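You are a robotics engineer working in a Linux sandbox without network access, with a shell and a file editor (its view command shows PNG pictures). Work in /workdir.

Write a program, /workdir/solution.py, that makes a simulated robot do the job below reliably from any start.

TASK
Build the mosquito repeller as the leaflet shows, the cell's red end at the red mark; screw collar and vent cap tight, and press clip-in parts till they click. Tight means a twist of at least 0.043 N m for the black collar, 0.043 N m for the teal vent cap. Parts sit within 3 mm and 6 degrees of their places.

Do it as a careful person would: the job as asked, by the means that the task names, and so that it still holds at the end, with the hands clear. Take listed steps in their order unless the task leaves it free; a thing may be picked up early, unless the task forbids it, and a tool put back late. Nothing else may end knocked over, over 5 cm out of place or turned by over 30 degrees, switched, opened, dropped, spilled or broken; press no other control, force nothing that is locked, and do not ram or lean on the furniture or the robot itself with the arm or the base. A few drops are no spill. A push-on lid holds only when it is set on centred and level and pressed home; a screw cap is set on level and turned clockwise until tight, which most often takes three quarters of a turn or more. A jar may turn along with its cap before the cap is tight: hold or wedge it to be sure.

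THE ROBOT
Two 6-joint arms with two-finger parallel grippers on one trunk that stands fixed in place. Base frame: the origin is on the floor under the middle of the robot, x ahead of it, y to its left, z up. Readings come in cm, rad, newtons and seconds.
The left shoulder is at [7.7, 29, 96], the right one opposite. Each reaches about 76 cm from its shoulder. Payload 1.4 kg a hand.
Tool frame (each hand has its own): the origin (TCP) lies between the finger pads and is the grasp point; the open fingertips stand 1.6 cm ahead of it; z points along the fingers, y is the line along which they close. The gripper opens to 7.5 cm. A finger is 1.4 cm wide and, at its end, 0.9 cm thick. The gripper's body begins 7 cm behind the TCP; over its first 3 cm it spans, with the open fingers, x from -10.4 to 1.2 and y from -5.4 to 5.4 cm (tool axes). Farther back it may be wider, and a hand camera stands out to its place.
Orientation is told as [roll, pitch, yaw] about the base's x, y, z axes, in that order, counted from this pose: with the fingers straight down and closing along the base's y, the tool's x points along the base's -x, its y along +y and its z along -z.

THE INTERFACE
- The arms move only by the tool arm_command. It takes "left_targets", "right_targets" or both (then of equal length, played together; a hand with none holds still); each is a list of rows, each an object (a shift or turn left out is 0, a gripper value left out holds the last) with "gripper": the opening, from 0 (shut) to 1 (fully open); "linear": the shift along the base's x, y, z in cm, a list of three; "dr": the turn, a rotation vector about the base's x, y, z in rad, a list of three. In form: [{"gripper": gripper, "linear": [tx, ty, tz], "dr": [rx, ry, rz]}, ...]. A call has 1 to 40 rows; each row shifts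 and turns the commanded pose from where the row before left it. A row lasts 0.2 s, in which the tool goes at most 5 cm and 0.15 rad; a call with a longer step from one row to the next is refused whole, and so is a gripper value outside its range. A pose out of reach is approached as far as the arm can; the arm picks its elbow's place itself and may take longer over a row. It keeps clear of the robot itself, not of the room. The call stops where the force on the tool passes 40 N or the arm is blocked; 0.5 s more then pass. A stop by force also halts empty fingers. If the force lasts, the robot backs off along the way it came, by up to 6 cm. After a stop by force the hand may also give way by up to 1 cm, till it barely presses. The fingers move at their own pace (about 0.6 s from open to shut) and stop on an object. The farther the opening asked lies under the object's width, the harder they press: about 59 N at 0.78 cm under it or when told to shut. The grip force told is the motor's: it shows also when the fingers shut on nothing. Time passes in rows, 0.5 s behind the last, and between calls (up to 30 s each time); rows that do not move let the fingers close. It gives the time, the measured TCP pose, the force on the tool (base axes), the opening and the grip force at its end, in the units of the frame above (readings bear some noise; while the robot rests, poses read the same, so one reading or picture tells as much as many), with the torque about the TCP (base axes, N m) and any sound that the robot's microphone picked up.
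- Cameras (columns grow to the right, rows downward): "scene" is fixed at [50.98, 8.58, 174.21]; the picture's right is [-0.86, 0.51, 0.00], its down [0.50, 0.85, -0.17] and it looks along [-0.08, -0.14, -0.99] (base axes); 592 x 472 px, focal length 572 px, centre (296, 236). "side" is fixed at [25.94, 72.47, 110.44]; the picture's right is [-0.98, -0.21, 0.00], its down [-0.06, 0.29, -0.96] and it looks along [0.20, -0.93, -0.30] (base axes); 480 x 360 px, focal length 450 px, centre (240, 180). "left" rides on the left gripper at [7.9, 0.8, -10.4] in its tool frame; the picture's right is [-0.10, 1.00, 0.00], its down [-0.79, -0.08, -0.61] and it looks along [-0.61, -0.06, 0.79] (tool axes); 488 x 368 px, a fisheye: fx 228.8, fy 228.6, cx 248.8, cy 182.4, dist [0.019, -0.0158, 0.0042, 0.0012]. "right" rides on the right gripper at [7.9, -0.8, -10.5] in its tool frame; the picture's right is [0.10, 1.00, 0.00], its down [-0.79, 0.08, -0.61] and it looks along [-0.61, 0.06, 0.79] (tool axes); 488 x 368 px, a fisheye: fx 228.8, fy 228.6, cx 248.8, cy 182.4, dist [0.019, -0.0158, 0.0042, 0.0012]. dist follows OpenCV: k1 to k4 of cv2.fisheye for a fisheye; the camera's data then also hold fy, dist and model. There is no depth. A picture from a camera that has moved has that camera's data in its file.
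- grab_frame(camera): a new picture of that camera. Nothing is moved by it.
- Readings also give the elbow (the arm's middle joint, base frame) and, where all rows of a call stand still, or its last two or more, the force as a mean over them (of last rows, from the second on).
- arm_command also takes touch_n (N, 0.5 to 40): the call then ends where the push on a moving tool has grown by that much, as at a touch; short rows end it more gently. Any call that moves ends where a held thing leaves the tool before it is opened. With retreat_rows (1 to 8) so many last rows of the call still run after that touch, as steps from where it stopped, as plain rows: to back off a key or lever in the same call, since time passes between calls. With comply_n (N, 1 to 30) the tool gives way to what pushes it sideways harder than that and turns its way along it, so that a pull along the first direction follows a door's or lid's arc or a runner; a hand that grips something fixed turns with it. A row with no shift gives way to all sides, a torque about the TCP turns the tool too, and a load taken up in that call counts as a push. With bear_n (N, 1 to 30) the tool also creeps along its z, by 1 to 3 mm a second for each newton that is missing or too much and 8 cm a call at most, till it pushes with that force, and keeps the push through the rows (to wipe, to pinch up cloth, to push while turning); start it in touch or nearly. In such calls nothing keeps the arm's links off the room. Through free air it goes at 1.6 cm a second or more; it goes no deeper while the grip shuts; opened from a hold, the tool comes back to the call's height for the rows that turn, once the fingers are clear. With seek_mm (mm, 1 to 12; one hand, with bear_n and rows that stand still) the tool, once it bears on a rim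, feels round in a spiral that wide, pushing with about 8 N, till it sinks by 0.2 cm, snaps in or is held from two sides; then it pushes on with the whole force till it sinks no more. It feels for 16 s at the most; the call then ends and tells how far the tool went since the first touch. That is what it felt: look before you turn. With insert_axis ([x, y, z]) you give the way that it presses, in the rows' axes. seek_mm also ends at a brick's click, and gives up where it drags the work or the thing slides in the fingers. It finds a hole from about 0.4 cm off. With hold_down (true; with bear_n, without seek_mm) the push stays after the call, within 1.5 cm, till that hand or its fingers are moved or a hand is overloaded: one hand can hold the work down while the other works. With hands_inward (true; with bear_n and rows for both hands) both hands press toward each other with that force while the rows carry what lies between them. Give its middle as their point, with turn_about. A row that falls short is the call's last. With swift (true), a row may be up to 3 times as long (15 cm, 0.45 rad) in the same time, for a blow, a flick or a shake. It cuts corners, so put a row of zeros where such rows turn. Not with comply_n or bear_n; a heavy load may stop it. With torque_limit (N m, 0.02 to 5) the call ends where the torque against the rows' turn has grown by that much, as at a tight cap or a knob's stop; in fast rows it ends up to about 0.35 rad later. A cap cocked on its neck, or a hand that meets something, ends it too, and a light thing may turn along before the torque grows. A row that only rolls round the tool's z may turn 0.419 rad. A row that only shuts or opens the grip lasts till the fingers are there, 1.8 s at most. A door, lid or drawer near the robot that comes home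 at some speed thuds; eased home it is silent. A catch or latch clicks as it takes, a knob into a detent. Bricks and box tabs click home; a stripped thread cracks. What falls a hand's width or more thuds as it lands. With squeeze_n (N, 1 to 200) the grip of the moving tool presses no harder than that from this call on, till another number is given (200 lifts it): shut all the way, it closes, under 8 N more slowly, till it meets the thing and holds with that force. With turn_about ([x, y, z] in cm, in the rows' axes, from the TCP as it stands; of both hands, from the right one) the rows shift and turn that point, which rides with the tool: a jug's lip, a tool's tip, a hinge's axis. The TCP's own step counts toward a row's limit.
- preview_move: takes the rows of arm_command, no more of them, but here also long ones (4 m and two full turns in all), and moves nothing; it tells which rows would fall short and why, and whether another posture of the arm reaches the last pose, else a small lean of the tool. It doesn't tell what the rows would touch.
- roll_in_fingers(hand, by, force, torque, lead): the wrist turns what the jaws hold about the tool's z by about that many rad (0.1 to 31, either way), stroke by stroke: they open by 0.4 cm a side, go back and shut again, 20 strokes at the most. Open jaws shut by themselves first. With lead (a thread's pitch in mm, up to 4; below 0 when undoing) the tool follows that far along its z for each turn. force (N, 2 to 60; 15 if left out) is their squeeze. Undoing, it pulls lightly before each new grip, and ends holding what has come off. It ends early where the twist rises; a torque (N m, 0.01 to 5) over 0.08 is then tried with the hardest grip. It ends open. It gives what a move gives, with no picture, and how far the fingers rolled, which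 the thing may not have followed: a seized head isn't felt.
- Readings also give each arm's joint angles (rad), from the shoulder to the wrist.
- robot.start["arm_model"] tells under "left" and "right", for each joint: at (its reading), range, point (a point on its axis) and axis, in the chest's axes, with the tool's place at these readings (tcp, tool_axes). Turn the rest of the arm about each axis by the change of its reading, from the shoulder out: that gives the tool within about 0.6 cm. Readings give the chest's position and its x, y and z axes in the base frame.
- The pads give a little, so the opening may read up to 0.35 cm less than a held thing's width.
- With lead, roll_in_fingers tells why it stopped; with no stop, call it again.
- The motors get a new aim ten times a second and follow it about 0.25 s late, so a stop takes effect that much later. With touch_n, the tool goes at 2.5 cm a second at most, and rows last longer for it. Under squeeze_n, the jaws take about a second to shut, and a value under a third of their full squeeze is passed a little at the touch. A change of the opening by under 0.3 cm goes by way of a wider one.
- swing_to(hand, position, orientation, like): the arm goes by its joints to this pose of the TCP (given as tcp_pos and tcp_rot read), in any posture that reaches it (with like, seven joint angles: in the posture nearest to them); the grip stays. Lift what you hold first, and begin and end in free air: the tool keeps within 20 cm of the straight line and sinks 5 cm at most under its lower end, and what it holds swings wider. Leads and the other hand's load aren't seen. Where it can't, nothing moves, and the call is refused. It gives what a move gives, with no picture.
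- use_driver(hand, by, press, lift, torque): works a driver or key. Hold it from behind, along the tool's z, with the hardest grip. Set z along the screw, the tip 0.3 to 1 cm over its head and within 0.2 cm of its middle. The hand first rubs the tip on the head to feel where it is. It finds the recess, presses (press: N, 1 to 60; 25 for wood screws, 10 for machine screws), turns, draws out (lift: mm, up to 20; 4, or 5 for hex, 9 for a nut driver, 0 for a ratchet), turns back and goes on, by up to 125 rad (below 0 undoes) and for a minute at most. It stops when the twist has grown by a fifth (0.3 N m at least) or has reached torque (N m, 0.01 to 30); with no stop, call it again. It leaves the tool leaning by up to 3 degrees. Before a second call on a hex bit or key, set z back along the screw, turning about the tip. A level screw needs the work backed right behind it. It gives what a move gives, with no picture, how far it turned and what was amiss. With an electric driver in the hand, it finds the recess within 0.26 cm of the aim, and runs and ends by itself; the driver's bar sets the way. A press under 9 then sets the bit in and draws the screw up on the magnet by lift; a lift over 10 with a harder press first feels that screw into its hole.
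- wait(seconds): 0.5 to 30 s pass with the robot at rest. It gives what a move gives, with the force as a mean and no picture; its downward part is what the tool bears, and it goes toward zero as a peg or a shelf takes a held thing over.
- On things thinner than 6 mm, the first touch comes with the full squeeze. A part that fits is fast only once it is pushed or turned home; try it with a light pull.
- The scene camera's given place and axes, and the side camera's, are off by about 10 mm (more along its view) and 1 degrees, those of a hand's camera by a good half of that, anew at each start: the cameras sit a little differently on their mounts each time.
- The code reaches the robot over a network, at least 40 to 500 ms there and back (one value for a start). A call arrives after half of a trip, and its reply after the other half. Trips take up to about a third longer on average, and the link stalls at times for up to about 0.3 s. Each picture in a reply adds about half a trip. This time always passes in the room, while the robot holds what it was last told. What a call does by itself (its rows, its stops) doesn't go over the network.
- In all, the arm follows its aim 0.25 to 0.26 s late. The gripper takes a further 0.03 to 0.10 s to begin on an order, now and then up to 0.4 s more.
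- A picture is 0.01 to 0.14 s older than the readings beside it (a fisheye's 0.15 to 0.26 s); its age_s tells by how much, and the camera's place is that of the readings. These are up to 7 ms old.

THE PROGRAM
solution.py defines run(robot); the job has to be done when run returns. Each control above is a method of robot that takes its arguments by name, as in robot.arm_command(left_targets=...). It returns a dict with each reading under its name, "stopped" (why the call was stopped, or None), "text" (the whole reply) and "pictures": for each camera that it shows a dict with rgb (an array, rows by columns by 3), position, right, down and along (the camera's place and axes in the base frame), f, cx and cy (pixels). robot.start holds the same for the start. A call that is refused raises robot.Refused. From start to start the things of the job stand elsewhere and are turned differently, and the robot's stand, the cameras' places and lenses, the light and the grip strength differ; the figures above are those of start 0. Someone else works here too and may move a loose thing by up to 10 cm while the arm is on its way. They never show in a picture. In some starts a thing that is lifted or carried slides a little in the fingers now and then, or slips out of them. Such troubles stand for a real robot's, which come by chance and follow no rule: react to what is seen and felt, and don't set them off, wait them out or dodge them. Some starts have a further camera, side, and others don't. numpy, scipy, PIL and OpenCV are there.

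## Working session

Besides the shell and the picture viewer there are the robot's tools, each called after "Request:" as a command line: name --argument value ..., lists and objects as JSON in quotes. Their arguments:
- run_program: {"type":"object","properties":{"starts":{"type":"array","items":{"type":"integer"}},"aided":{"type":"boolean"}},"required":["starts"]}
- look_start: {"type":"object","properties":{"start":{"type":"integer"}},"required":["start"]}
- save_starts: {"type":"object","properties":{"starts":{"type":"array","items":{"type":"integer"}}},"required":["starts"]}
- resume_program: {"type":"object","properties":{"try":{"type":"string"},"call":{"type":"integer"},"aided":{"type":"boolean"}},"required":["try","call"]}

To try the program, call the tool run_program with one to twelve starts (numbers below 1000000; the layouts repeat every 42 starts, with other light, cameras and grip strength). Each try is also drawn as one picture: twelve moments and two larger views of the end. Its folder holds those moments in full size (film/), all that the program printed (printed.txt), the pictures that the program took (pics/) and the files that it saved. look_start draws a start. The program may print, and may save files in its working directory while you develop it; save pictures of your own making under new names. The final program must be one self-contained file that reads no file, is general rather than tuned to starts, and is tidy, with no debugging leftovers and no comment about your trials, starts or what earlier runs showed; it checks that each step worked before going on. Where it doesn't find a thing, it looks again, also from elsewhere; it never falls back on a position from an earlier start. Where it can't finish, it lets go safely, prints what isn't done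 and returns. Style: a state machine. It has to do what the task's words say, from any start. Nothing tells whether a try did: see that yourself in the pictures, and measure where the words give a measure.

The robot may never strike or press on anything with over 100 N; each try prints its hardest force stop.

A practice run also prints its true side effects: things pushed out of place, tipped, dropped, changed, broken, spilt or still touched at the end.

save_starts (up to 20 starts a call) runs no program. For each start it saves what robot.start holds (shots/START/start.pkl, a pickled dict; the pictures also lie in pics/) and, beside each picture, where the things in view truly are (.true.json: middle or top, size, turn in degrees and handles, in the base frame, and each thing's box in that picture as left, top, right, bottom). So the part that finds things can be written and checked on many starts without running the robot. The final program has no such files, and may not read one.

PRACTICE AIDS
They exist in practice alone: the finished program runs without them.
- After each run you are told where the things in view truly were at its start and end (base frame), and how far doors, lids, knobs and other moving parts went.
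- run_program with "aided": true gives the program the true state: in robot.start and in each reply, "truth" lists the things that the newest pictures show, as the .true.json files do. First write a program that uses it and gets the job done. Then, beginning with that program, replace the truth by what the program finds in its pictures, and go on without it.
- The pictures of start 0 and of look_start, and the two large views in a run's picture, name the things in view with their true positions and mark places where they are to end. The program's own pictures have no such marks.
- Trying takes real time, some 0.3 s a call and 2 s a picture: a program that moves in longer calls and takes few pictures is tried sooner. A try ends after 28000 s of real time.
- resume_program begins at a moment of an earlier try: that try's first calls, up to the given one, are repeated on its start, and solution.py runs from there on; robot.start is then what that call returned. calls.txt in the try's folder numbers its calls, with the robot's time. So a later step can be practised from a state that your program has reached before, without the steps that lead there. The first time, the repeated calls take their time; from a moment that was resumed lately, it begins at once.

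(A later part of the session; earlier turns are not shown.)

```bash
cd /workdir; cat src/e_room.py src/f_hand.py src/g_parts.py
```

```text
# ---------------------------------------------------------------- room for the hands

def finger_side(z):
    """A finger's least x and its thickness, at z in the tool frame."""
    return (np.interp(z, [-5.2, -4.6, -3.7, -2.5, 0.1, 1.6], [-10, -8, -6, -4.5, -1.8, -0.6]),
            np.interp(z, [-7, -4.9, -1.2, 1.6], [2.6, 2.2, 0.9, 0.9]))


def hand_points(least, most):
    """Points that the fingers' ends sweep between two openings, and points on the rest of the hand (tool frame)."""
    def level(z, xs, ys):
        back, thick = finger_side(z)
        return product(np.linspace(back, 0.6, xs), np.outer([-1, 1], np.linspace(least / 2, most / 2 + thick, ys)).flat, [z])

    ends = [point for z, xs in ((1.6, 3), (0.8, 3), (-0.4, 3), (-1.6, 4), (-2.7, 5)) for point in level(z, xs, 3)]
    rest = [*(point for z in (-3.7, -4.5, -5.2) for point in level(z, 4, 2)),
            *product(np.linspace(-10.4, 1.2, 6), np.linspace(-5.4, 5.4, 6), [-7]),
            *product([-10.4, 1.2], np.linspace(-5.4, 5.4, 5), [-10]),
            *[(x, y, z) for x, z in ((3, -10.6), (5.5, -10.6), (8, -10.2), (10.3, -10.6)) for y in (-2, 0, 2)],
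            *product([-9, 0], [-4, 0, 4], [-13, -16, -19, -22, -25])]
    return np.array(ends), np.array(rest)


class Relief:
    """Height maps of the table and what stands on it, grown by a fine and a coarse margin."""

    CELL, ORIGIN, SIZE = 0.125, np.array([5.0, -70.0]), (640, 1120)

    def __init__(self, things, blanket=0.0):
        top = np.full(self.SIZE, TABLE + blanket, np.float32)
        x, y = (self.ORIGIN[k] + self.CELL * np.arange(self.SIZE[k]) for k in range(2))
        for thing in things:
            if thing.name == "pad":
                ahead, aside = x - thing.middle[0], y - thing.middle[1]
                leaflet = np.outer(np.clip((ahead - 12) * 1.45, 0, 28), np.abs(aside - 9.5) < 22.5)
                top = np.maximum(top, (TABLE + leaflet).astype(np.float32))
            for hull in thing.shape.hulls if thing.name != "leaflet" else ():
                X = apply(thing.T, hull)
                outline = cv2.convexHull(((X[:, :2] - self.ORIGIN) / self.CELL * 16).astype(np.int32)[:, ::-1])
                inside = cv2.fillConvexPoly(np.zeros(self.SIZE, np.uint8), outline, 1, shift=4) > 0
                top[inside] = np.maximum(top[inside], X[:, 2].max())
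        self.exact = top
        self.fine, self.coarse = (cv2.dilate(top, cv2.getStructuringElement(cv2.MORPH_ELLIPSE, (n, n))) for n in (5, 19))

    def height(self, X, top):
        i = np.clip(np.rint((X[..., :2] - self.ORIGIN) / self.CELL).astype(int), 0, np.array(self.SIZE) - 1)
        return top[i[..., 0], i[..., 1]]

    def above(self, T, points, top):
        X = points @ np.swapaxes(T[..., :3, :3], -1, -2) + T[..., None, :3, 3]
        return (X[..., 2] - self.height(X, top)).min(-1)

    def close_room(self, T, least, most, tight=False):
        """Room under the fingers at work; the hand's body must keep a wider berth."""
        fingers, body = hand_points(least, most)
        return np.minimum(self.above(T, fingers, self.exact if tight else self.fine), self.above(T, body, self.coarse) - 0.3)

    def wide_room(self, T, opening, load=()):
        """Room under the hand and its load when under way."""
        return self.above(T, np.vstack([*hand_points(opening, opening), np.reshape(load, (-1, 3))]), self.coarse)


# ---------------------------------------------------------------- a hand with its camera

FINGER_OUTLINE = np.array([(-5.638, 0.261, -4.361), (-1.791, 0.013, 0.064), (-0.542, 0.036, 1.6), (0.547, 0.036, 1.6),
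                           (0.547, 0.312, 1.6), (0.634, 0.744, -1.195), (0.749, 2.163, -4.886), (0.769, 2.31, -5.54)])
FINGER_OUTWARD = [-EY, -EY, EZ - EY, EZ, EY, EY, EY]
BODY_ROW = 262
ROUGH, FINE = (12, 9, 7, 5, 4, 3, 2, 2), (6, 4, 3, 2, 2)


def finger_outlines(opening):
    return [((FINGER_OUTLINE + [0, opening / 2, 0]) * [1, side, 1], np.array([1, side, 1])) for side in (-1, 1)]


def pad_evidence(view, cameras, margin):
    """How well the pad's rim, bluer inside than out, fits these camera poses (in the pad's frame)."""
    blue = np.log((view.image[..., 2] + 5) / (view.image[..., 0] + 5))
    rim = np.array([(s, t)[::k] for s in (-1, 1) for t in np.linspace(-0.92, 0.92, 12) for k in (-1, 1)])
    outward = np.trunc(rim)
    facing = ((cameras[:, None, :2, 3] - rim * PAD_HALF) * outward).sum(2) > 0
    uv = []
    for d, z in ((-margin, PAD_TOP), (margin, np.where(facing, 0, PAD_TOP)[..., None])):
        X = np.c_[rim * PAD_HALF + d * outward, [0] * len(rim)] + z * EZ
        uv.append(view.pixels((X - cameras[:, None, :3, 3]) @ cameras[:, :3, :3]))
    contrast = np.clip(view.sample(uv[0], blue) - view.sample(uv[1], blue) - 0.3, -0.3, 0.6)
    return (contrast * view.shows(uv[0]) * view.shows(uv[1])).sum(1)


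def likely_cameras(view, pad):
    """Camera poses from which the pad looks as it does, by a search that narrows step by step."""
    rng, root = np.random.default_rng(0), np.linalg.cholesky(view.cov)
    best = np.zeros((1, 6))
    for scale, margin in ((1.3, 1.6), (0.6, 1.1), (0.35, 0.7), (0.2, 0.45), (0.1, 0.3), (0.05, 0.25)):
        tries = np.vstack([best, best[rng.integers(len(best), size=2000)] + scale * rng.normal(size=(2000, 6))])
        d = tries @ root.T
        cameras = pose(Rotation.from_rotvec(d[:, 3:]).as_matrix() @ view.T[:3, :3], view.eye + d[:, :3])
        order = np.argsort(0.05 * (tries ** 2).sum(1) - pad_evidence(view, inverse(pad.T) @ cameras, margin))
        best = tries[order[:30]]
    return cameras[order[:30:6]]


def table_grid(low, high, step):
    x, y = np.meshgrid(*(np.arange(a, b + 1e-6, step) for a, b in zip(low, high)), indexing="ij")
    return np.stack([x, y, TABLE + 0 * x], -1)


class Hand(Arm):
    """An arm that knows where its camera is and finds its way over the table."""

    def __init__(self, robot, name, sounds):
        super().__init__(robot, name, sounds)
        self.held, self.taken, self.touch, self.span, self.opening = None, None, None, 0.0, self.OPEN
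        self.white, self.whites = np.ones(3), []
        picture = robot.start["pictures"][name]
        self.mount = inverse(self.chain.forward(self.u)) @ View(picture).T
        self.fit_mount(picture)

    def fit_mount(self, picture):
        """Finds the camera's true place on the hand from the outline of the fingers."""
        shape = Shape(BLACK, 0.25)
        for outline, mirror in finger_outlines(self.width):
            for a, b, outward in zip(outline, outline[1:], FINGER_OUTWARD):
                facing = unit(self.mount[:3, 3] - a)
                shape.line(a, b, facing, facing, outward * mirror, DARK)
        fingers, told, best = Thing("fingers", np.eye(4), shape=shape), View(picture, self.mount), 0
        told.free[BODY_ROW:] = 0
        for shift in product((-0.7, 0, 0.7), repeat=3):
            view = told.moved(shifted(told.T, shift))
            view.cov = spread(*[0.6] * 3, *[0.005] * 3)
            matched = adjust([view], [fingers], [view], [], ROUGH)["fingers"][0]
            if matched > best:
                best, self.mount = matched, view.T

    def view_of(self, picture):
        view = View(picture, self.mount)
        for outline, _ in finger_outlines(self.width):
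            polygon = np.rint(view.project(outline)).astype(np.int32)
            polygon = np.vstack([polygon, [(polygon[-1, 0], 368), (polygon[0, 0], 368)]])
            cv2.polylines(cv2.fillPoly(view.free, [polygon], 0), [polygon], True, 0, 5)
        view.free[BODY_ROW:, 60:-60] = 0
        view.T, view.white = self.tool @ self.mount, self.white
        view.sensitivity = self.cal.sensitivity(self.u, view.eye - self.cal.x[15:18])
        view.cov = view.sensitivity @ self.cal.P @ view.sensitivity.T + spread(*[0.01] * 3, *[0.0005] * 3)
        return view

    def snap(self):
        """A view taken with the arm at rest."""
        self.read(self.robot.wait(seconds=0.5))
        return self.view_of(self.robot.grab_frame(camera=self.name)["pictures"][self.name])

    def locate(self, view, landmarks, scene):
        """Fits the view to the pad and other landmarks; False if they don't look as expected."""
        expected = view.T

        def fit(start):
            trial = view.moved(expected)
            return *sum(adjust([trial], landmarks, [trial], scene, FINE, [start]).values()), trial

        searched = nudged(expected, -best_nudge(view, landmarks, scene, view.eye, view.cov + spread(*[0.15] * 3, 0, 0, 0)))
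        fits = [fit(expected), fit(searched)]
        if all(matched < 0.45 * seen for matched, seen, _ in fits) or np.trace(view.cov[3:, 3:]) > 0.02 ** 2:
            fits += map(fit, likely_cameras(view, landmarks[0]))
        matched, seen, best = max(fits, key=lambda f: f[0] - 0.3 * f[1])
        change = gap(best.T, expected)
        if matched < max(12, 0.35 * seen) or change @ np.linalg.solve(view.cov, change) > 60:
            return False
        view.T = best.T
        return True

    def take(self, name, T):
        """Notes a part between the fingers, at pose T in the tool frame."""
        self.held, self.taken, self.touch, self.span = Thing(name, T), T, None, self.width

    @property
    def emptied(self):
        return self.width < 0.75 * self.span - 0.1

    def check_grip(self, view, scene):
        """Fits the held part to a view, in the tool frame.

        A small part's size is a poor cue to its distance; a point at which it has touched something is a good one.
        """
        if self.emptied:
            raise Trouble(f"the {PARTS[self.held.name].title} has slipped out of the fingers")
        name, radius, own = self.held.name, self.held.shape.radius, view.moved(self.mount)
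        scene = [Thing(thing.name, inverse(self.tool) @ thing.T) for thing in scene if thing.base or thing.name == "foot"]

        def fit(start, touch=None):
            anchor, depth = (EZ, min(0.12, 0.05 * radius ** 2)) if touch is None else (touch, 0.01)
            ray, pivot = unit(anchor - own.eye), lever(start[:3, 3] - anchor)
            cov = spread(0.01, 0.04, 0.01, 0.002, 0.06 if radius < 1.5 else 0.012, 0.002)
            for direction, sigma in ((cross(ray, EY), 0.1), (ray, depth)):
                cov[:3, :3] += sigma ** 2 * np.outer(direction, direction)
            trial = Thing(name, start, pivot @ cov @ pivot.T)
            adjust([own], [trial], [trial], scene, FINE)
            trial.rating = rating(trial, [own], scene)
            return trial

        self.held = fit(self.taken, self.touch)
        if self.held.rating < SURE:
            swings = (0, -QUARTER, QUARTER, np.pi) if radius < 3 else (0,)
            slid = max((fit(self.slid_pose(own, swing)) for swing in swings), key=lambda trial: trial.rating)
            if slid.rating > max(self.held.rating + 0.2, FOUND):
                self.held, self.taken, self.touch = slid, slid.T, None

    def slid_pose(self, own, swing):
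        """The held part's pose if it has slid down between the fingers, or swung in them by about this much."""
        down, search = unit(-self.tool[2, :3] * [1, 0, 1]), Search(self.held.name, [own], [])
        middle, R = apply(self.taken, self.held.shape.middle), about(1, swing)
        start = pose(R, middle - R @ middle) @ self.taken

        def poses(p):
            R = about(1, p[:, 2])
            return pose(R, EZ - R @ EZ + np.outer(p[:, 0], down) + np.outer(p[:, 1], cross(down, EY))) @ start

        sigma = np.array([0.25 * self.held.shape.radius, 0.04, 0.2])
        return search.climb(poses, np.zeros(3), sigma, [(300, 1), (150, 1), (80, 1), (50, 1)])[1]

    def touched(self, point, rise):
        """A touch has shown that a point of the held part stands this much higher than it seemed to the camera."""
        ray = point - self.mount[:3, 3]
        shift = ray * rise / (self.tool[2, :3] @ ray)
        self.taken = self.held.T = shifted(self.held.T, shift)
        self.touch = point + shift

    @property
    def load_points(self):
        if not self.held:
            return ()
        shape = self.held.shape
        return apply(self.held.T, np.vstack([shape.corners, shape.skin[::1 + len(shape.skin) // 150, :3]]))

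    def line_to(self, T, start=None, step=1.5):
        """Joint waypoints along a straight line."""
        start = self.tool if start is None else start
        d = gap(T, start)
        n = int(max(norm(d[:3]) / step, norm(d[3:]) / 0.08)) + 1
        return [self.cal.joints_for(nudged(start, d * k / n)) for k in range(1, n + 1)]

    def clear_above(self, T, relief, opening):
        """The lowest pose straight above T from which the hand can travel."""
        poses = shifted(np.tile(T, (29, 1, 1)), np.outer(np.arange(29) / 2, EZ))
        poses = poses[:max(1, np.argmin(np.r_[self.cal.solve(poses)[1] > 0.01, False]))]
        return poses[np.argmax(np.r_[relief.wide_room(poses[:-1], opening, self.load_points) > 1.2, True])]

    def slide(self, T, step=1.0, **options):
        self.follow(self.line_to(T, step=step), **options)

    def travel(self, T, relief, opening=None):
        """Goes up, over everything on the way, and straight down to T."""
        opening = self.opening if opening is None else opening
        widest = self.width if self.held else max(opening, self.width)
        leave, arrive = self.clear_above(self.tool, relief, self.width), self.clear_above(T, relief, widest)
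        a, b = self.cal.joints_for(leave), self.cal.joints_for(arrive)
        least = min(1.0, *relief.wide_room(np.array([leave, arrive]), widest, self.load_points)) - 0.3
        s, ways = np.linspace(0, 1, 61)[:, None], []
        share, (error_a, error_b) = np.clip(s * 1.4 - 0.2, 0, 1), (self.cal.terms(u) @ self.cal.x for u in (a, b))
        for lift, elbow in product(np.arange(0, 0.7, 0.06), (0, 0.5, 1)):
            arch = np.minimum(1, 4 * np.minimum(s, 1 - s)) * lift * np.array([0, -1, elbow, 0.5 * (elbow < 1), 0, 0])
            path = np.clip(a + (b - a) * share + arch, self.chain.low, self.chain.high)
            tools = shifted(self.chain.forward(path + error_a + (error_b - error_a) * share), self.cal.x[15:18])
            ways.append((relief.wide_room(tools, widest, self.load_points).min(), path))
            if ways[-1][0] > least:
                break
        room, path = max(ways, key=lambda way: way[0])
        if room < min(least, 0) - 0.5:
            raise Trouble(f"there is no free way for the {self.name} hand")
        length = np.r_[0, np.cumsum(np.abs(np.diff(path, axis=0) / [0.08, 0.08, 0.1, 0.1, 0.1, 0.13]).max(1) + 1e-6)]
        marks = length[-1] * (1 - (1 - np.linspace(0, 1, int(1.3 * length[-1]) + 2)[1:]) ** 1.3)
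        path = np.array([np.interp(marks, length, column) for column in path.T]).T
        if norm(gap(leave, self.tool)) > 0.1:
            self.slide(leave, 1.5)
        self.opening = opening
        descent = self.line_to(T, arrive, 1.0) if norm(gap(T, arrive)) > 0.1 else []
        if not self.held and least < 0.5 and abs(opening - self.width) > 0.3 and len(path) > 2:
            self.follow(path[:len(path) // 3])
            path = path[len(path) // 3:]
        self.follow([*path, *[b] * bool(descent), *descent], None if self.held else opening)

    def vantage(self, point, distance, relief, bearing=0.0, slant=0.45):
        """A tool pose from which the camera sees the point well, from about this side."""
        away = point - self.chain.base
        bearings, slants, distances = (g.ravel() for g in np.meshgrid(
            np.arange(-1.6, 1.61, 0.2), np.arange(0.15, 1.2, 0.1), distance * np.array([1, 1.15, 1.35, 1.6, 2])))
        turn = about(2, np.arctan2(away[1], away[0]) + bearings)
        ahead = np.arctan2(-self.mount[0, 2], self.mount[2, 2])
        R = turn @ about(1, ahead - slants - 0.3) @ DOWN
        eye = point - distances[:, None] * (turn @ about(1, -slants) @ -EZ)
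        T = pose(R, eye - R @ self.mount[:3, 3])
        cost = np.abs(bearings - bearing) + 2 * np.abs(slants - slant) + 3 * (distances / distance - 1)
        sight = point + (eye - point)[:, None] * np.linspace(0.2, 1, 12)[:, None]
        cost += 5 * (relief.height(sight, relief.exact) > sight[..., 2]).any(1)
        cost += 100 * ((self.cal.solve(T)[1] < 0.06) | (relief.wide_room(T, self.OPEN, self.load_points) < 1.3))
        return T[cost.argmin()], cost.min()

    def park(self, relief):
        u = np.array([0.55 * np.sign(self.chain.base[1]), 0.15, 0.15, -0.3, 0, 0])
        if np.abs(u - self.u).max() > 0.1:
            self.travel(self.cal.true_pose(u), relief)

    def open_to(self, opening):
        self.held, self.opening = None, min(opening, self.OPEN)
        self.grip(self.opening)


# ---------------------------------------------------------------- the parts

UPRIGHT, LYING, INVERTED = about(1, [0, QUARTER, np.pi])
ROUND_RESTS = (UPRIGHT, LYING, INVERTED)
PLUG_RESTS = (*ROUND_RESTS, about(1, 1.16))
BOX_RESTS = (*ROUND_RESTS, about(0, QUARTER))
LOOSE, CLIP, SCREW = range(3)


@dataclass
class Part:
    title: str
    rests: tuple                # the attitudes in which it can lie on a flat surface, the usual one first
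    turns: int = 0              # in how many turns about its z it fits; 0 for any
    hollow: tuple = None        # the middle of its hollow in the pad, and how deep it sits there
    widths: tuple = ()          # between the fingers, closing along its y and its x; one if it is round
    band: tuple = ()            # where along its z it can be gripped: from, best, to
    carrier: str = None         # the part that it is fitted to
    seat: np.ndarray = None     # its pose in the carrier's frame when it is home
    ledges: tuple = ()          # the heights above home at which it can catch on a rim, the highest first
    play: tuple = (0.05, 0.05)  # how far off it can be, along the carrier's x and y, and still go in
    throat: float = 0.3         # how far below such a rim it must get to be surely in
    spare: float = 0.0          # how far above home the fingers may have to let go
    fixing: int = LOOSE
    thread: float = 0.0         # how far it turns from the start of its thread until it is tight
    straddle: float = 0.0       # how far the fingertips open to press on its top


PARTS = {
    "foot": Part("heater foot", (UPRIGHT,), turns=1),
    "shell": Part("heater shell", BOX_RESTS, turns=2, widths=(5.0, 5.6), band=(1.0, 4.8, 6.7),
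                  carrier="foot", seat=pose(t=(SOCKET_X, 0, FOOT_TOP)), ledges=(2.1, 0.78), fixing=CLIP, straddle=5.5),
    "cap": Part("vent cap", ROUND_RESTS, widths=(4.88,), band=(0.1, 1.2, 2.3),
                carrier="shell", seat=pose(t=(0, 0, SHELL_TOP)), ledges=(0.57,), fixing=SCREW, thread=3 * np.pi),
    "cover": Part("cell cover", (*ROUND_RESTS, about(1, 0.45)), turns=2, hollow=(-5.5, -11, 0.55),
                  widths=(np.inf, 2.7), band=(0.55, 1.25, 1.9),
                  carrier="foot", seat=pose(t=(BAY_X, 0, FOOT_TOP - 0.55)), ledges=(0.55,), fixing=CLIP),
    "refill": Part("refill", BOX_RESTS, turns=2, widths=(3.0, 3.6), band=(0.5, 2.8, 3.9),
                   carrier="foot", seat=pose(t=(SOCKET_X, 0, 2.0)), ledges=(1.2,)),
    "cell": Part("heater cell", (LYING, UPRIGHT, INVERTED), hollow=(6, -11, 0.2), widths=(1.8,), band=(0, 3.2, 6.4),
                 carrier="foot", seat=pose(about(0, -QUARTER), (BAY_X, -3.2, 2.4)), ledges=(0.9,), play=(0.3, 0.055), spare=0.4),
    "ring": Part("heating ring", (UPRIGHT, about(0, 0.3), LYING, INVERTED), turns=2, hollow=(0, 1.8, 0.42),
                 widths=(2.84,), band=(0.45, 1.6, 2.2),
                 carrier="shell", seat=pose(t=(0, 0, 6.41)), ledges=(1.66, 0.42), fixing=CLIP, straddle=1.1),
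    "collar": Part("collar", ROUND_RESTS, widths=(2.58,), band=(0.1, 1.2, 2.15),
                   carrier="refill", seat=pose(t=(0, 0, 4.28)), ledges=(1.92, 1.12), fixing=SCREW, thread=4 * np.pi),
    "button": Part("button cap", PLUG_RESTS, hollow=(-7.5, 1.8, 0.6), widths=(1.72,), band=(0.62, 1.1, 1.6),
                   carrier="foot", seat=pose(t=(LAMP_X, -2, FOOT_TOP - 0.62)), ledges=(0.62,), fixing=CLIP),
    "lens": Part("lamp lens", PLUG_RESTS, hollow=(-7.5, -4.5, 0.6), widths=(1.22,), band=(0.62, 1.1, 1.6),
                 carrier="foot", seat=pose(t=(LAMP_X, 2, FOOT_TOP - 0.62)), ledges=(0.62,), fixing=CLIP),
    "holder": Part("wick holder", PLUG_RESTS, hollow=(-7.5, 9.8, 0.6), widths=(1.66,), band=(0.6, 1.0, 1.4),
                   carrier="refill", seat=pose(t=(0, 0, 4.8)), ledges=(0.6,), fixing=CLIP),
    "wick": Part("wick", (UPRIGHT, LYING), hollow=(7.2, -4.5, 1.2), widths=(0.7,), band=(0, 7.4, 8.5),
                 carrier="refill", seat=pose(t=(0, 0, 0.4)), ledges=(6.1,), throat=0.6),
}
STEPS = ("cell", "cover", "lens", "button", "refill", "holder", "collar", "wick", "shell", "ring", "cap")
HOLLOWS = np.array([np.add(PARTS[name].hollow[:2], offset) for name, offsets in (
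    ("cover", np.outer([-3.9, 3.9], EY[:2])), ("cell", np.outer([-2.7, -1, 1, 2.7], EX[:2])), ("ring", np.outer([-1, 1], EY[:2])),
    ("button", [0]), ("lens", [0]), ("holder", [0]), ("wick", [0])) for offset in offsets])
```

```bash
cd /workdir; cat src/h_find.py src/j_bench.py
```

```text
# ---------------------------------------------------------------- finding parts

RESTING = spread(0.3, 0.3, 0.01, 0.002, 0.002, 0.2)
LEANING = spread(0.3, 0.3, 0.3, 0.2, 0.2, 0.2)


def over(platform, X, inset=0.0):
    """Which points lie over the pad or the foot."""
    return (np.abs((X[..., :2] - platform.T[:2, 3]) @ platform.T[:2, :2]) < platform.shape.corners[:, :2].max(0) - inset).all(-1)


def laid(shape, R, middle, level):
    """Poses with attitudes R, the shape's middle over given points and its lowest point at a level."""
    T = pose(R, middle - R @ shape.middle)
    T[..., 2, 3] = level - (R[..., 2, :] @ shape.corners.T).min(-1)
    return T


def trust(view, X):
    return np.minimum(1.0, (22 / norm(X - view.eye, axis=-1)) ** 2)


class Search:
    """Looks for one part in some views: colour tells where, and edges tell exactly how it lies.

    The part may lie on the table or on a platform: the pad, or the foot with what is fitted to it.
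    """

    def __init__(self, name, views, scene, platform=None):
        self.name, self.shape, self.part = name, SHAPES[name], PARTS[name]
        self.scene = [thing for thing in scene if thing.name != name]
        self.platform, self.on_foot = platform, platform and platform.name == "foot"
        self.top = FOOT_TOP if self.on_foot else PAD_TOP
        parts = [thing for thing in self.scene if thing.name in PARTS
                 and (platform not in (thing, thing.base) or not self.on_foot or thing.shape.colour == self.shape.colour)]
        leaflet = [thing for thing in scene if thing.name == "leaflet"]
        self.all = [(view, blanked, blanked.without(leaflet)) for view in views for blanked in [view.without(parts)]]
        self.near = self.all
        skin = self.shape.skin[self.shape.skin[:, 7] != UNKNOWN]
        self.skin = skin[np.random.default_rng(0).permutation(len(skin))[:100]]

    def peaks(self, grid, count):
        """Where on the table the views agree that there is something of the part's colour."""
        level = np.where(over(self.platform, grid), self.top, 0)
        size = np.sort(np.ptp(self.shape.corners, axis=0))
        score = -1
        for height in (0.5 * size[0], min(2, 0.7 * np.ptp(self.shape.corners[:, 2]))):
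            X = grid + (level + height)[..., None] * EZ
            votes, voters = 0, 0.2
            for _, _, view in self.all:
                uv, weight = view.project(X), trust(view, X)
                votes, voters = votes + weight * view.likeness(uv, self.shape.colour), voters + weight * view.shows(uv)
            score = np.maximum(score, votes / voters)
        score, peaks = cv2.GaussianBlur(score, (0, 0), 0.25 * size[1] / (grid[1, 0, 0] - grid[0, 0, 0])), []
        while len(peaks) < count and score.max() > (0 if peaks else -0.2):
            peaks.append(grid.reshape(-1, 3)[score.argmax()])
            score[norm(grid - peaks[-1], axis=-1) < self.shape.radius + 0.5] = -1
        return peaks

    def focus(self, point):
        order = np.argsort([norm(view.eye - point) + 99 * ~view.shows(view.project(point + 2 * EZ)) for _, view, _ in self.all])
        self.near = [self.all[k] for k in order[:4]]

    def scores(self, poses, edges=1.0):
        """For many poses: how well skin colours and edges fit, on average over the views."""
        turn, shift = np.swapaxes(poses[:, :3, :3], 1, 2), poses[:, None, :3, 3]
        X, normals = self.skin[:, :3] @ turn + shift, self.skin[:, 3:6] @ turn
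        total = weights = 0
        for _, view, coloured in self.near:
            facing = np.maximum(normals @ unit(view.eye - X[0].mean(0)), 0)
            score = 4 * (coloured.likeness(view.project(X), self.skin[:, 7].astype(int)) * facing) @ self.skin[:, 6] / self.skin[:, 6].sum()
            if edges:
                eyes = ((view.eye - shift) @ poses[:, :3, :3])[:, 0]
                points, along, _, _, _, shown = self.shape.outline(eyes, 1 + len(self.shape.edges) // 110)
                uv = view.project(points @ turn + shift)
                tangent = view.project((points + 0.05 * along) @ turn + shift) - uv
                score += 2 * edges * (view.edginess(uv, tangent) * shown).mean(1)
            total, weights = total + trust(view, X[0, 0]) * score, weights + trust(view, X[0, 0])
        return total / weights

    def climb(self, poses, starts, sigma, plan):
        """A random search that narrows down; plan gives, for each round, tries and the weight of edges."""
        rng, best = np.random.default_rng(0), np.atleast_2d(starts)
        for k, (count, edges) in enumerate(plan):
            tries = np.vstack([best, best[rng.integers(len(best), size=count)] + rng.normal(size=(count, len(sigma))) * sigma * 0.6 ** k])
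            scores = self.scores(poses(tries), edges)
            best = tries[np.argsort(-scores)[:max(3, count // 12)]]
        return scores.max(), poses(best)[0]

    def resting(self, rest, point, level, near):
        def poses(p):
            return laid(self.shape, about(2, p[:, 2]) @ rest, np.c_[p[:, :2], 0 * p[:, 0]], level)
        plain = self.part.turns == 0 and abs(rest[2, 2]) > 0.99
        starts = np.c_[np.tile(point[:2], (24, 1)), np.arange(24) * np.pi / 12]
        plan = [(40, 0), (30, 0), (20, 1)] if plain else [(240, 0), (120, 0), (80, 1), (50, 1), (40, 1)]
        return self.climb(poses, starts, np.array([near, near, 0.3]), plan)

    def guesses(self, peak):
        """Poses around a peak that fit: (score, pose, covariance, how odd it would be)."""
        near = 0.3 + 0.15 * self.shape.radius
        levels = [TABLE] * int(~over(self.platform, peak, 2 * near)) + [TABLE + self.top] * int(over(self.platform, peak, -2 * near))
        found = [(*self.resting(rest, peak, level, near), RESTING, 0.06 * (k > 0) + 0.06 * (rest[2, 2] < -0.9))
                 for (k, rest), level in product(enumerate(self.part.rests), levels)]
        found.sort(key=lambda guess: guess[3] - guess[0])
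        found = found[:3]
        by_rim = over(self.platform, peak, -self.shape.radius - 1) and not over(self.platform, peak, self.shape.radius)
        if self.on_foot or by_rim and self.name != "foot":
            def poses(p):
                R = Rotation.from_rotvec(p[:, 3:]).as_matrix()
                return pose(R, p[:, :3] - R @ self.shape.middle)
            for T in (found[0][1], laid(self.shape, self.part.rests[0], peak, TABLE + self.top - 0.8)):
                start = np.r_[apply(T, self.shape.middle), rotation_vector(T[:3, :3])]
                plan = [(300, 0), (200, 0), (120, 1), (80, 1), (60, 1)]
                found.append((*self.climb(poses, start, np.array([0.4] * 3 + [0.4, 0.4, 0.6]), plan), LEANING, 0.12))
        best = max(guess[0] for guess in found)
        return [(like, cov, odd + 0.06 * (cov is LEANING and like[2, 2] < -0.3))
                for score, T, cov, odd in found if score > best - 0.2 for like in self.lookalikes(T, cov is LEANING)]

    def lookalikes(self, T, leaning):
        """Poses that fill nearly the same space."""
        turns = about(2, {"shell": [0, QUARTER], "refill": [0, QUARTER], "foot": [0, np.pi]}.get(self.name, [0]))
        if self.name != "cover" and (leaning or abs(T[2, 2]) < 0.2):
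            turns = [*turns, *(INVERTED @ turns)]
        return [T @ pose(turn, self.shape.middle - turn @ self.shape.middle) for turn in turns]

    def trial(self, T, cov, odd):
        thing, views = Thing(self.name, T, cov, level=cov is not LEANING), [view for view, _, _ in self.near]
        edges = refine(thing, views, self.scene)
        return thing, edges, colour_match(thing, [view for _, _, view in self.near], self.scene), odd

    def rated(self, trials):
        """The trials' things with their ratings, best first."""
        most_edges, most_area = (max(1, *(trial[k][1] for trial in trials)) for k in (1, 2))
        for thing, edges, colour, odd in trials:
            thing.rating = 1.3 * (edges[0] - 0.35 * edges[1]) / most_edges + colour[0] / most_area - odd
        return sorted((trial[0] for trial in trials), key=lambda thing: -thing.rating)

    def run(self, grid):
        """Candidates over a grid of table points, best first."""
        found = []
        if self.part.hollow and not self.on_foot:
            hollow = self.platform.T[:3, 3] + [*self.part.hollow[:2], 0]
            if norm(grid - hollow, axis=-1).min() < 1:
                self.focus(hollow)
                T = self.resting(self.part.rests[0], hollow, TABLE + PAD_TOP - self.part.hollow[2], 0.03)[1]
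                found = self.rated([self.trial(T, spread(0.1, 0.1, 0.01, 0.005, 0.005, 0.2), -0.15)])
        for peak in self.peaks(grid, 3):
            if max((thing.rating for thing in found), default=0) > 0.7:
                break
            self.focus(peak)
            found += self.rated([self.trial(*guess) for guess in self.guesses(peak)])
        return sorted(found, key=lambda thing: -thing.rating)


def colour_match(thing, views, scene):
    """The summed likeness of a thing's visible skin, and that skin's area (px)."""
    skins = [(view, *view.skin(thing, scene)) for view in views]
    return np.sum([(view.likeness(uv, colours) @ area, area.sum()) for view, uv, colours, area in skins], 0)


def turned_to_tabs(ring, views):
    """The ring's pose with its x through the two silver tabs, which are bluer than the rest."""
    turns = about(2, np.arange(72) * np.pi / 72)
    X = apply(ring.T, np.array([(r, y, 2.2) for r in (-1.15, -0.9, 0.9, 1.15) for y in (-0.08, 0.08)]) @ turns.transpose(0, 2, 1))
    score = np.zeros(len(turns))
    for view in views:
        if unit(view.eye - ring.middle) @ ring.T[:3, 2] > 0.3:
            uv = view.project(X)
            blue = view.sample(uv) @ [-1, 0, 1] / (view.sample(uv).sum(-1) + 10)
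            shown = view.shows(uv)
            score += trust(view, ring.middle) ** 2 * ((blue - np.median(blue[shown]) if shown.any() else 0 * blue) * shown).sum(1)
    return ring.T @ pose(turns[score.argmax()])


def refine(thing, views, scene, reaches=(4, 3, 2, 2)):
    """Fits one thing to views that stay as they are."""
    if thing.name == "ring":
        prior = thing.cov
        adjust(views, [thing], [thing], scene, reaches[:2])
        thing.T, thing.cov = turned_to_tabs(thing, views), prior
    return adjust(views, [thing], [thing], scene, reaches)[thing.name]


def rating(thing, views, scene):
    """How well a thing fits the views as it stands: about 1 if it is there, below 0 if not."""
    matched, seen = adjust(views, [thing], [], scene, [2])[thing.name]
    likeness, area = colour_match(thing, views, scene)
    return 1.3 * (matched - 0.35 * seen) / max(seen, 1) + likeness / max(area, 1)


# ---------------------------------------------------------------- what is where

LYING_STILL = spread(0.15, 0.15, 0.005, 0.001, 0.001, 0.03)
SURVEY = {"right": [((-2, -8), 0), ((-1, -20), -0.6), ((-2, -2), 0.5), ((1, -16), 0.4)],
          "left": [((-2, 8), 0), ((-3, 26), 0.3), ((-2, 2), -0.4), ((1, 22), -0.7)]}
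SIDES = (((-0.6, 0.45), (0.6, 0.7)), ((1.3, 0.45), (-1.3, 0.8)), ((0, 0.9), (0, 0.2)))      # bearing and slant of views


class Bench:
    """The things on the table, as the hands' cameras have seen them. The pad fixes the frame."""

    def __init__(self, robot):
        self.sounds = []
        self.hands = [Hand(robot, name, self.sounds) for name in ("left", "right")]
        self.things, self.lost, self.views = {"trunk": Thing("trunk", np.eye(4))}, {}, []
        views = [hand.view_of(robot.start["pictures"][hand.name]) for hand in self.hands]
        self.place_pad(views + [View(robot.start["pictures"]["scene"])])
        self.lost, self.sought = {name: None for name in PARTS}, set()

    def place_pad(self, views):
        grid = table_grid((25, -35), (65, 20), 1)
        maps = [pad_evidence(view, shifted(np.tile(view.T, (grid.size // 3, 1, 1)), -grid.reshape(-1, 3)), 1.6) for view in views]
        total = sum(cv2.dilate(m.reshape(grid.shape[:2]), np.ones((5, 5))) for m in maps)
        self.pad = self.things["pad"] = Thing("pad", pose(t=grid.reshape(-1, 3)[cv2.GaussianBlur(total, (0, 0), 1.5).argmax()]))
        self.things["leaflet"] = Thing("leaflet", pose(about(1, -0.94), (12.8, 9.5, 0)), base=self.pad)

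    @property
    def scene(self):
        return list(self.things.values())

    def relief(self, *without):
        """The heights to keep above; where a lost part may be, that is its own height."""
        things, blanket = [thing for thing in self.scene if thing.name not in without], 0
        for name, place in self.lost.items():
            height = np.ptp(SHAPES[name].corners[:, 2]) + PAD_TOP
            if place is None:
                blanket = max(blanket, min(height, 9))
            else:
                radius = SHAPES[name].radius + 2 if name in self.sought else 13
                things.append(Thing("area", pose(t=(*place[:2], TABLE)), shape=Shape(WOOD, 9).drum(radius, 0, height)))
        return Relief(things, blanket)

    def use(self, hand):
        """Gets the other hand out of the way."""
        for other in self.hands:
            if other is not hand:
                other.park(self.relief())

    def place(self, found):
        """Notes where a part is; what is fitted to it goes along."""
        self.lost.pop(found.name, None)
        self.sought.discard(found.name)
        for thing in self.scene:
            if thing.base and thing.base.name == found.name:
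                thing.base = found
        self.things[found.name] = found

    def lose(self, name):
        self.lost[name] = self.things.pop(name).middle

    def look(self, hand, name=None):
        """Takes a picture and fits the camera, the held part and the things in view to it.

        Returns the view; the named part gets a rating of how well it was seen.
        """
        view = hand.snap()
        if hand.held:
            hand.check_grip(view, self.scene)
            view = view.without([Thing(hand.held.name, view.T @ inverse(hand.mount) @ hand.held.T)], 5)
        expected, prior, scene = view.T, view.cov, self.scene
        near = [thing for thing in scene if thing.name in PARTS and norm(thing.middle - view.eye) < 32
                and view.shows(view.project(apply(thing.T, thing.shape.corners))).mean() > 0.2]
        located = hand.locate(view, [self.pad, *near], scene)
        if name in self.things:
            target = self.things[name].base or self.things[name]
            target.cov = target.cov + spread(0.3, 0.3, 0, 0, 0, 0.05)
            group = [thing for thing in scene if target in (thing, thing.base)]
            start = nudged(target.T, best_nudge(view, group, scene, target.T[:3, 3], target.cov))
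            adjust([view], group, [target], scene, FINE[1:], [start])
        if located:
            loose = [thing for thing in scene if thing.name in PARTS and not thing.base and any(thing in (t, t.base) for t in near)]
            for thing in loose:
                thing.cov = LYING_STILL.copy() if thing.level else thing.cov + spread(*[0.1] * 3, *[0.02] * 3)
            start, view.T = view.T, expected
            adjust([view], [self.pad, *near], [view, *loose], scene, (3, 2, 2), [start])
            hand.cal.learn(view.sensitivity, prior, gap(view.T, expected), view.cov + spread(*[0.02] * 3, *[0.001] * 3))
            self.balance(hand, view)
            self.views = [*self.views[-11:], view]
        if name in self.things:
            self.things[name].rating = rating(self.things[name], [view], scene)
        return view

    def measure(self, name, views):
        """A fitted part as the views show it, and how far its highest end stands above its place."""
        home, scene = self.things[name], self.scene
        pivot = lever(home.T[:3, 3] - home.middle)
        cov = pivot @ spread(0.04, 0.04, 0.3, 0.05, 0.05, 0.01) @ pivot.T
        fits = [Thing(name, home.T, cov) for _ in range(2)]
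        for seen, step in zip(fits, (np.zeros(6), best_nudge(views[-1], [home], scene, home.T[:3, 3], cov))):
            adjust(views, [seen], [seen], scene, FINE[2:], [nudged(home.T, step)])
            seen.rating = rating(seen, views, scene)
        best = fits[1] if fits[1].rating > fits[0].rating + 0.15 else fits[0]
        ends = np.outer(home.shape.corners[:, 2], EZ)
        return best, (apply(best.T, ends) - apply(home.T, ends))[:, 2].max()

    def check_around(self, view, point, needed=None):
        """Gives up the places of loose parts near a point that the view does not confirm."""
        strays = {needed} if needed and self.things[needed].rating < FOUND and not self.things[needed].base else set()
        for thing in self.scene if view in self.views else ():
            if thing.name in PARTS and not thing.base and norm(thing.middle[:2] - point[:2]) < 20:
                shown = view.skin(thing, self.scene)[2].sum()
                if shown > max(40, 0.4 * view.skin(thing, [], masked=False)[2].sum()) and rating(thing, [view], self.scene) < 0.1:
                    strays.add(thing.name)
        for name in strays:
            self.lose(name)
        if strays:
            self.views = [view]
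            raise Trouble("no longer in its place: " + ", ".join(PARTS[name].title for name in strays))

    def balance(self, hand, view):
        """Takes the pad's colour as the camera's grey."""
        uv = view.skin(self.pad, self.scene)[0]
        if len(uv) > 300 and len(hand.whites) < 6:
            hand.whites.append(np.median(view.sample(uv), 0))
            hand.white[:] = np.median(hand.whites, 0)
            for old in self.views:
                old.maps.pop("colours", None)

    def look_at(self, hand, point, distance, name=None, **where):
        relief = self.relief()
        T, cost = hand.vantage(point, distance, relief, **where)
        if cost < 100:
            self.use(hand)
            hand.travel(T, relief)
            self.look(hand, name)

    def nearest_hand(self, point):
        return min(self.hands, key=lambda hand: norm(point - hand.chain.base) + 15 * bool(hand.held))

    def search(self, name, grid):
        """Looks for a part in the recent views and keeps it if it is found."""
        found, foot = [], self.things.get("foot")
        for platform in (self.pad, foot) if self.views else ():
            if platform is self.pad or foot and name != "foot" and over(foot, grid, -1).any() and not (found and found[0].rating > FOUND):
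                found = sorted(found + Search(name, self.views, self.scene, platform).run(grid), key=lambda thing: -thing.rating)
        if found and found[0].rating > FOUND:
            rivals = [thing.rating for thing in found if name != "wick" and thing.T[:3, 2] @ found[0].T[:3, 2] < 0.95]
            found[0].lead = found[0].rating - max(rivals, default=0)
            self.place(found[0])
        elif name in self.things:
            self.lose(name)
        elif found and (found[0].rating > 0.15 or self.lost[name] is None):
            self.lost[name] = found[0].middle
        return found[0] if found else None

    def survey(self, turn=0.0):
        """Looks over the whole table and searches it for the parts that are lost."""
        self.views, centre = [], self.pad.T[:3, 3]
        for hand in reversed(self.hands):
            for offset, bearing in SURVEY[hand.name]:
                self.look_at(hand, centre + [*offset, 0], 33, bearing=bearing + turn)
        for name in [name for name in PARTS if name in self.lost]:
            self.search(name, table_grid(centre[:2] - [16, 34], centre[:2] + [13, 42], 0.4))

    def look_around(self, point, distance, turn=0.0, name=None, sides=SIDES[0]):
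        """Looks at a place from two sides."""
        hand = self.nearest_hand(point)
        for bearing, slant in sides:
            self.look_at(hand, point, distance, name, bearing=bearing + wrap(turn, 1.5), slant=slant)

    def inspect(self, name, point, reach, distance, turn=0.0):
        """Searches a place for a part with fresh views, and goes closer and further round while its pose is in doubt."""
        self.views = []
        for sides in SIDES:
            self.look_around(point, distance, turn, sides=sides)
            found = self.search(name, table_grid(point[:2] - reach, point[:2] + reach, 0.3))
            if not found or found.rating < 0.1 or found.rating > SURE and found.lead > 0.2:
                break
            point, reach, distance = found.middle, 2, 14 + found.shape.radius

    def find_lost(self, turn, needed):
        """Looks for lost parts around where they were, and for those that are needed now all over the table."""
        for name, place in list(self.lost.items()):
            if place is not None and (name in needed or name not in self.sought):
                self.inspect(name, place, 13, 27, turn)
                if name in self.lost:
                    self.sought.add(name)
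        if set(needed) & set(self.lost):
            self.survey(wrap(turn + 0.3, 1.2))
```

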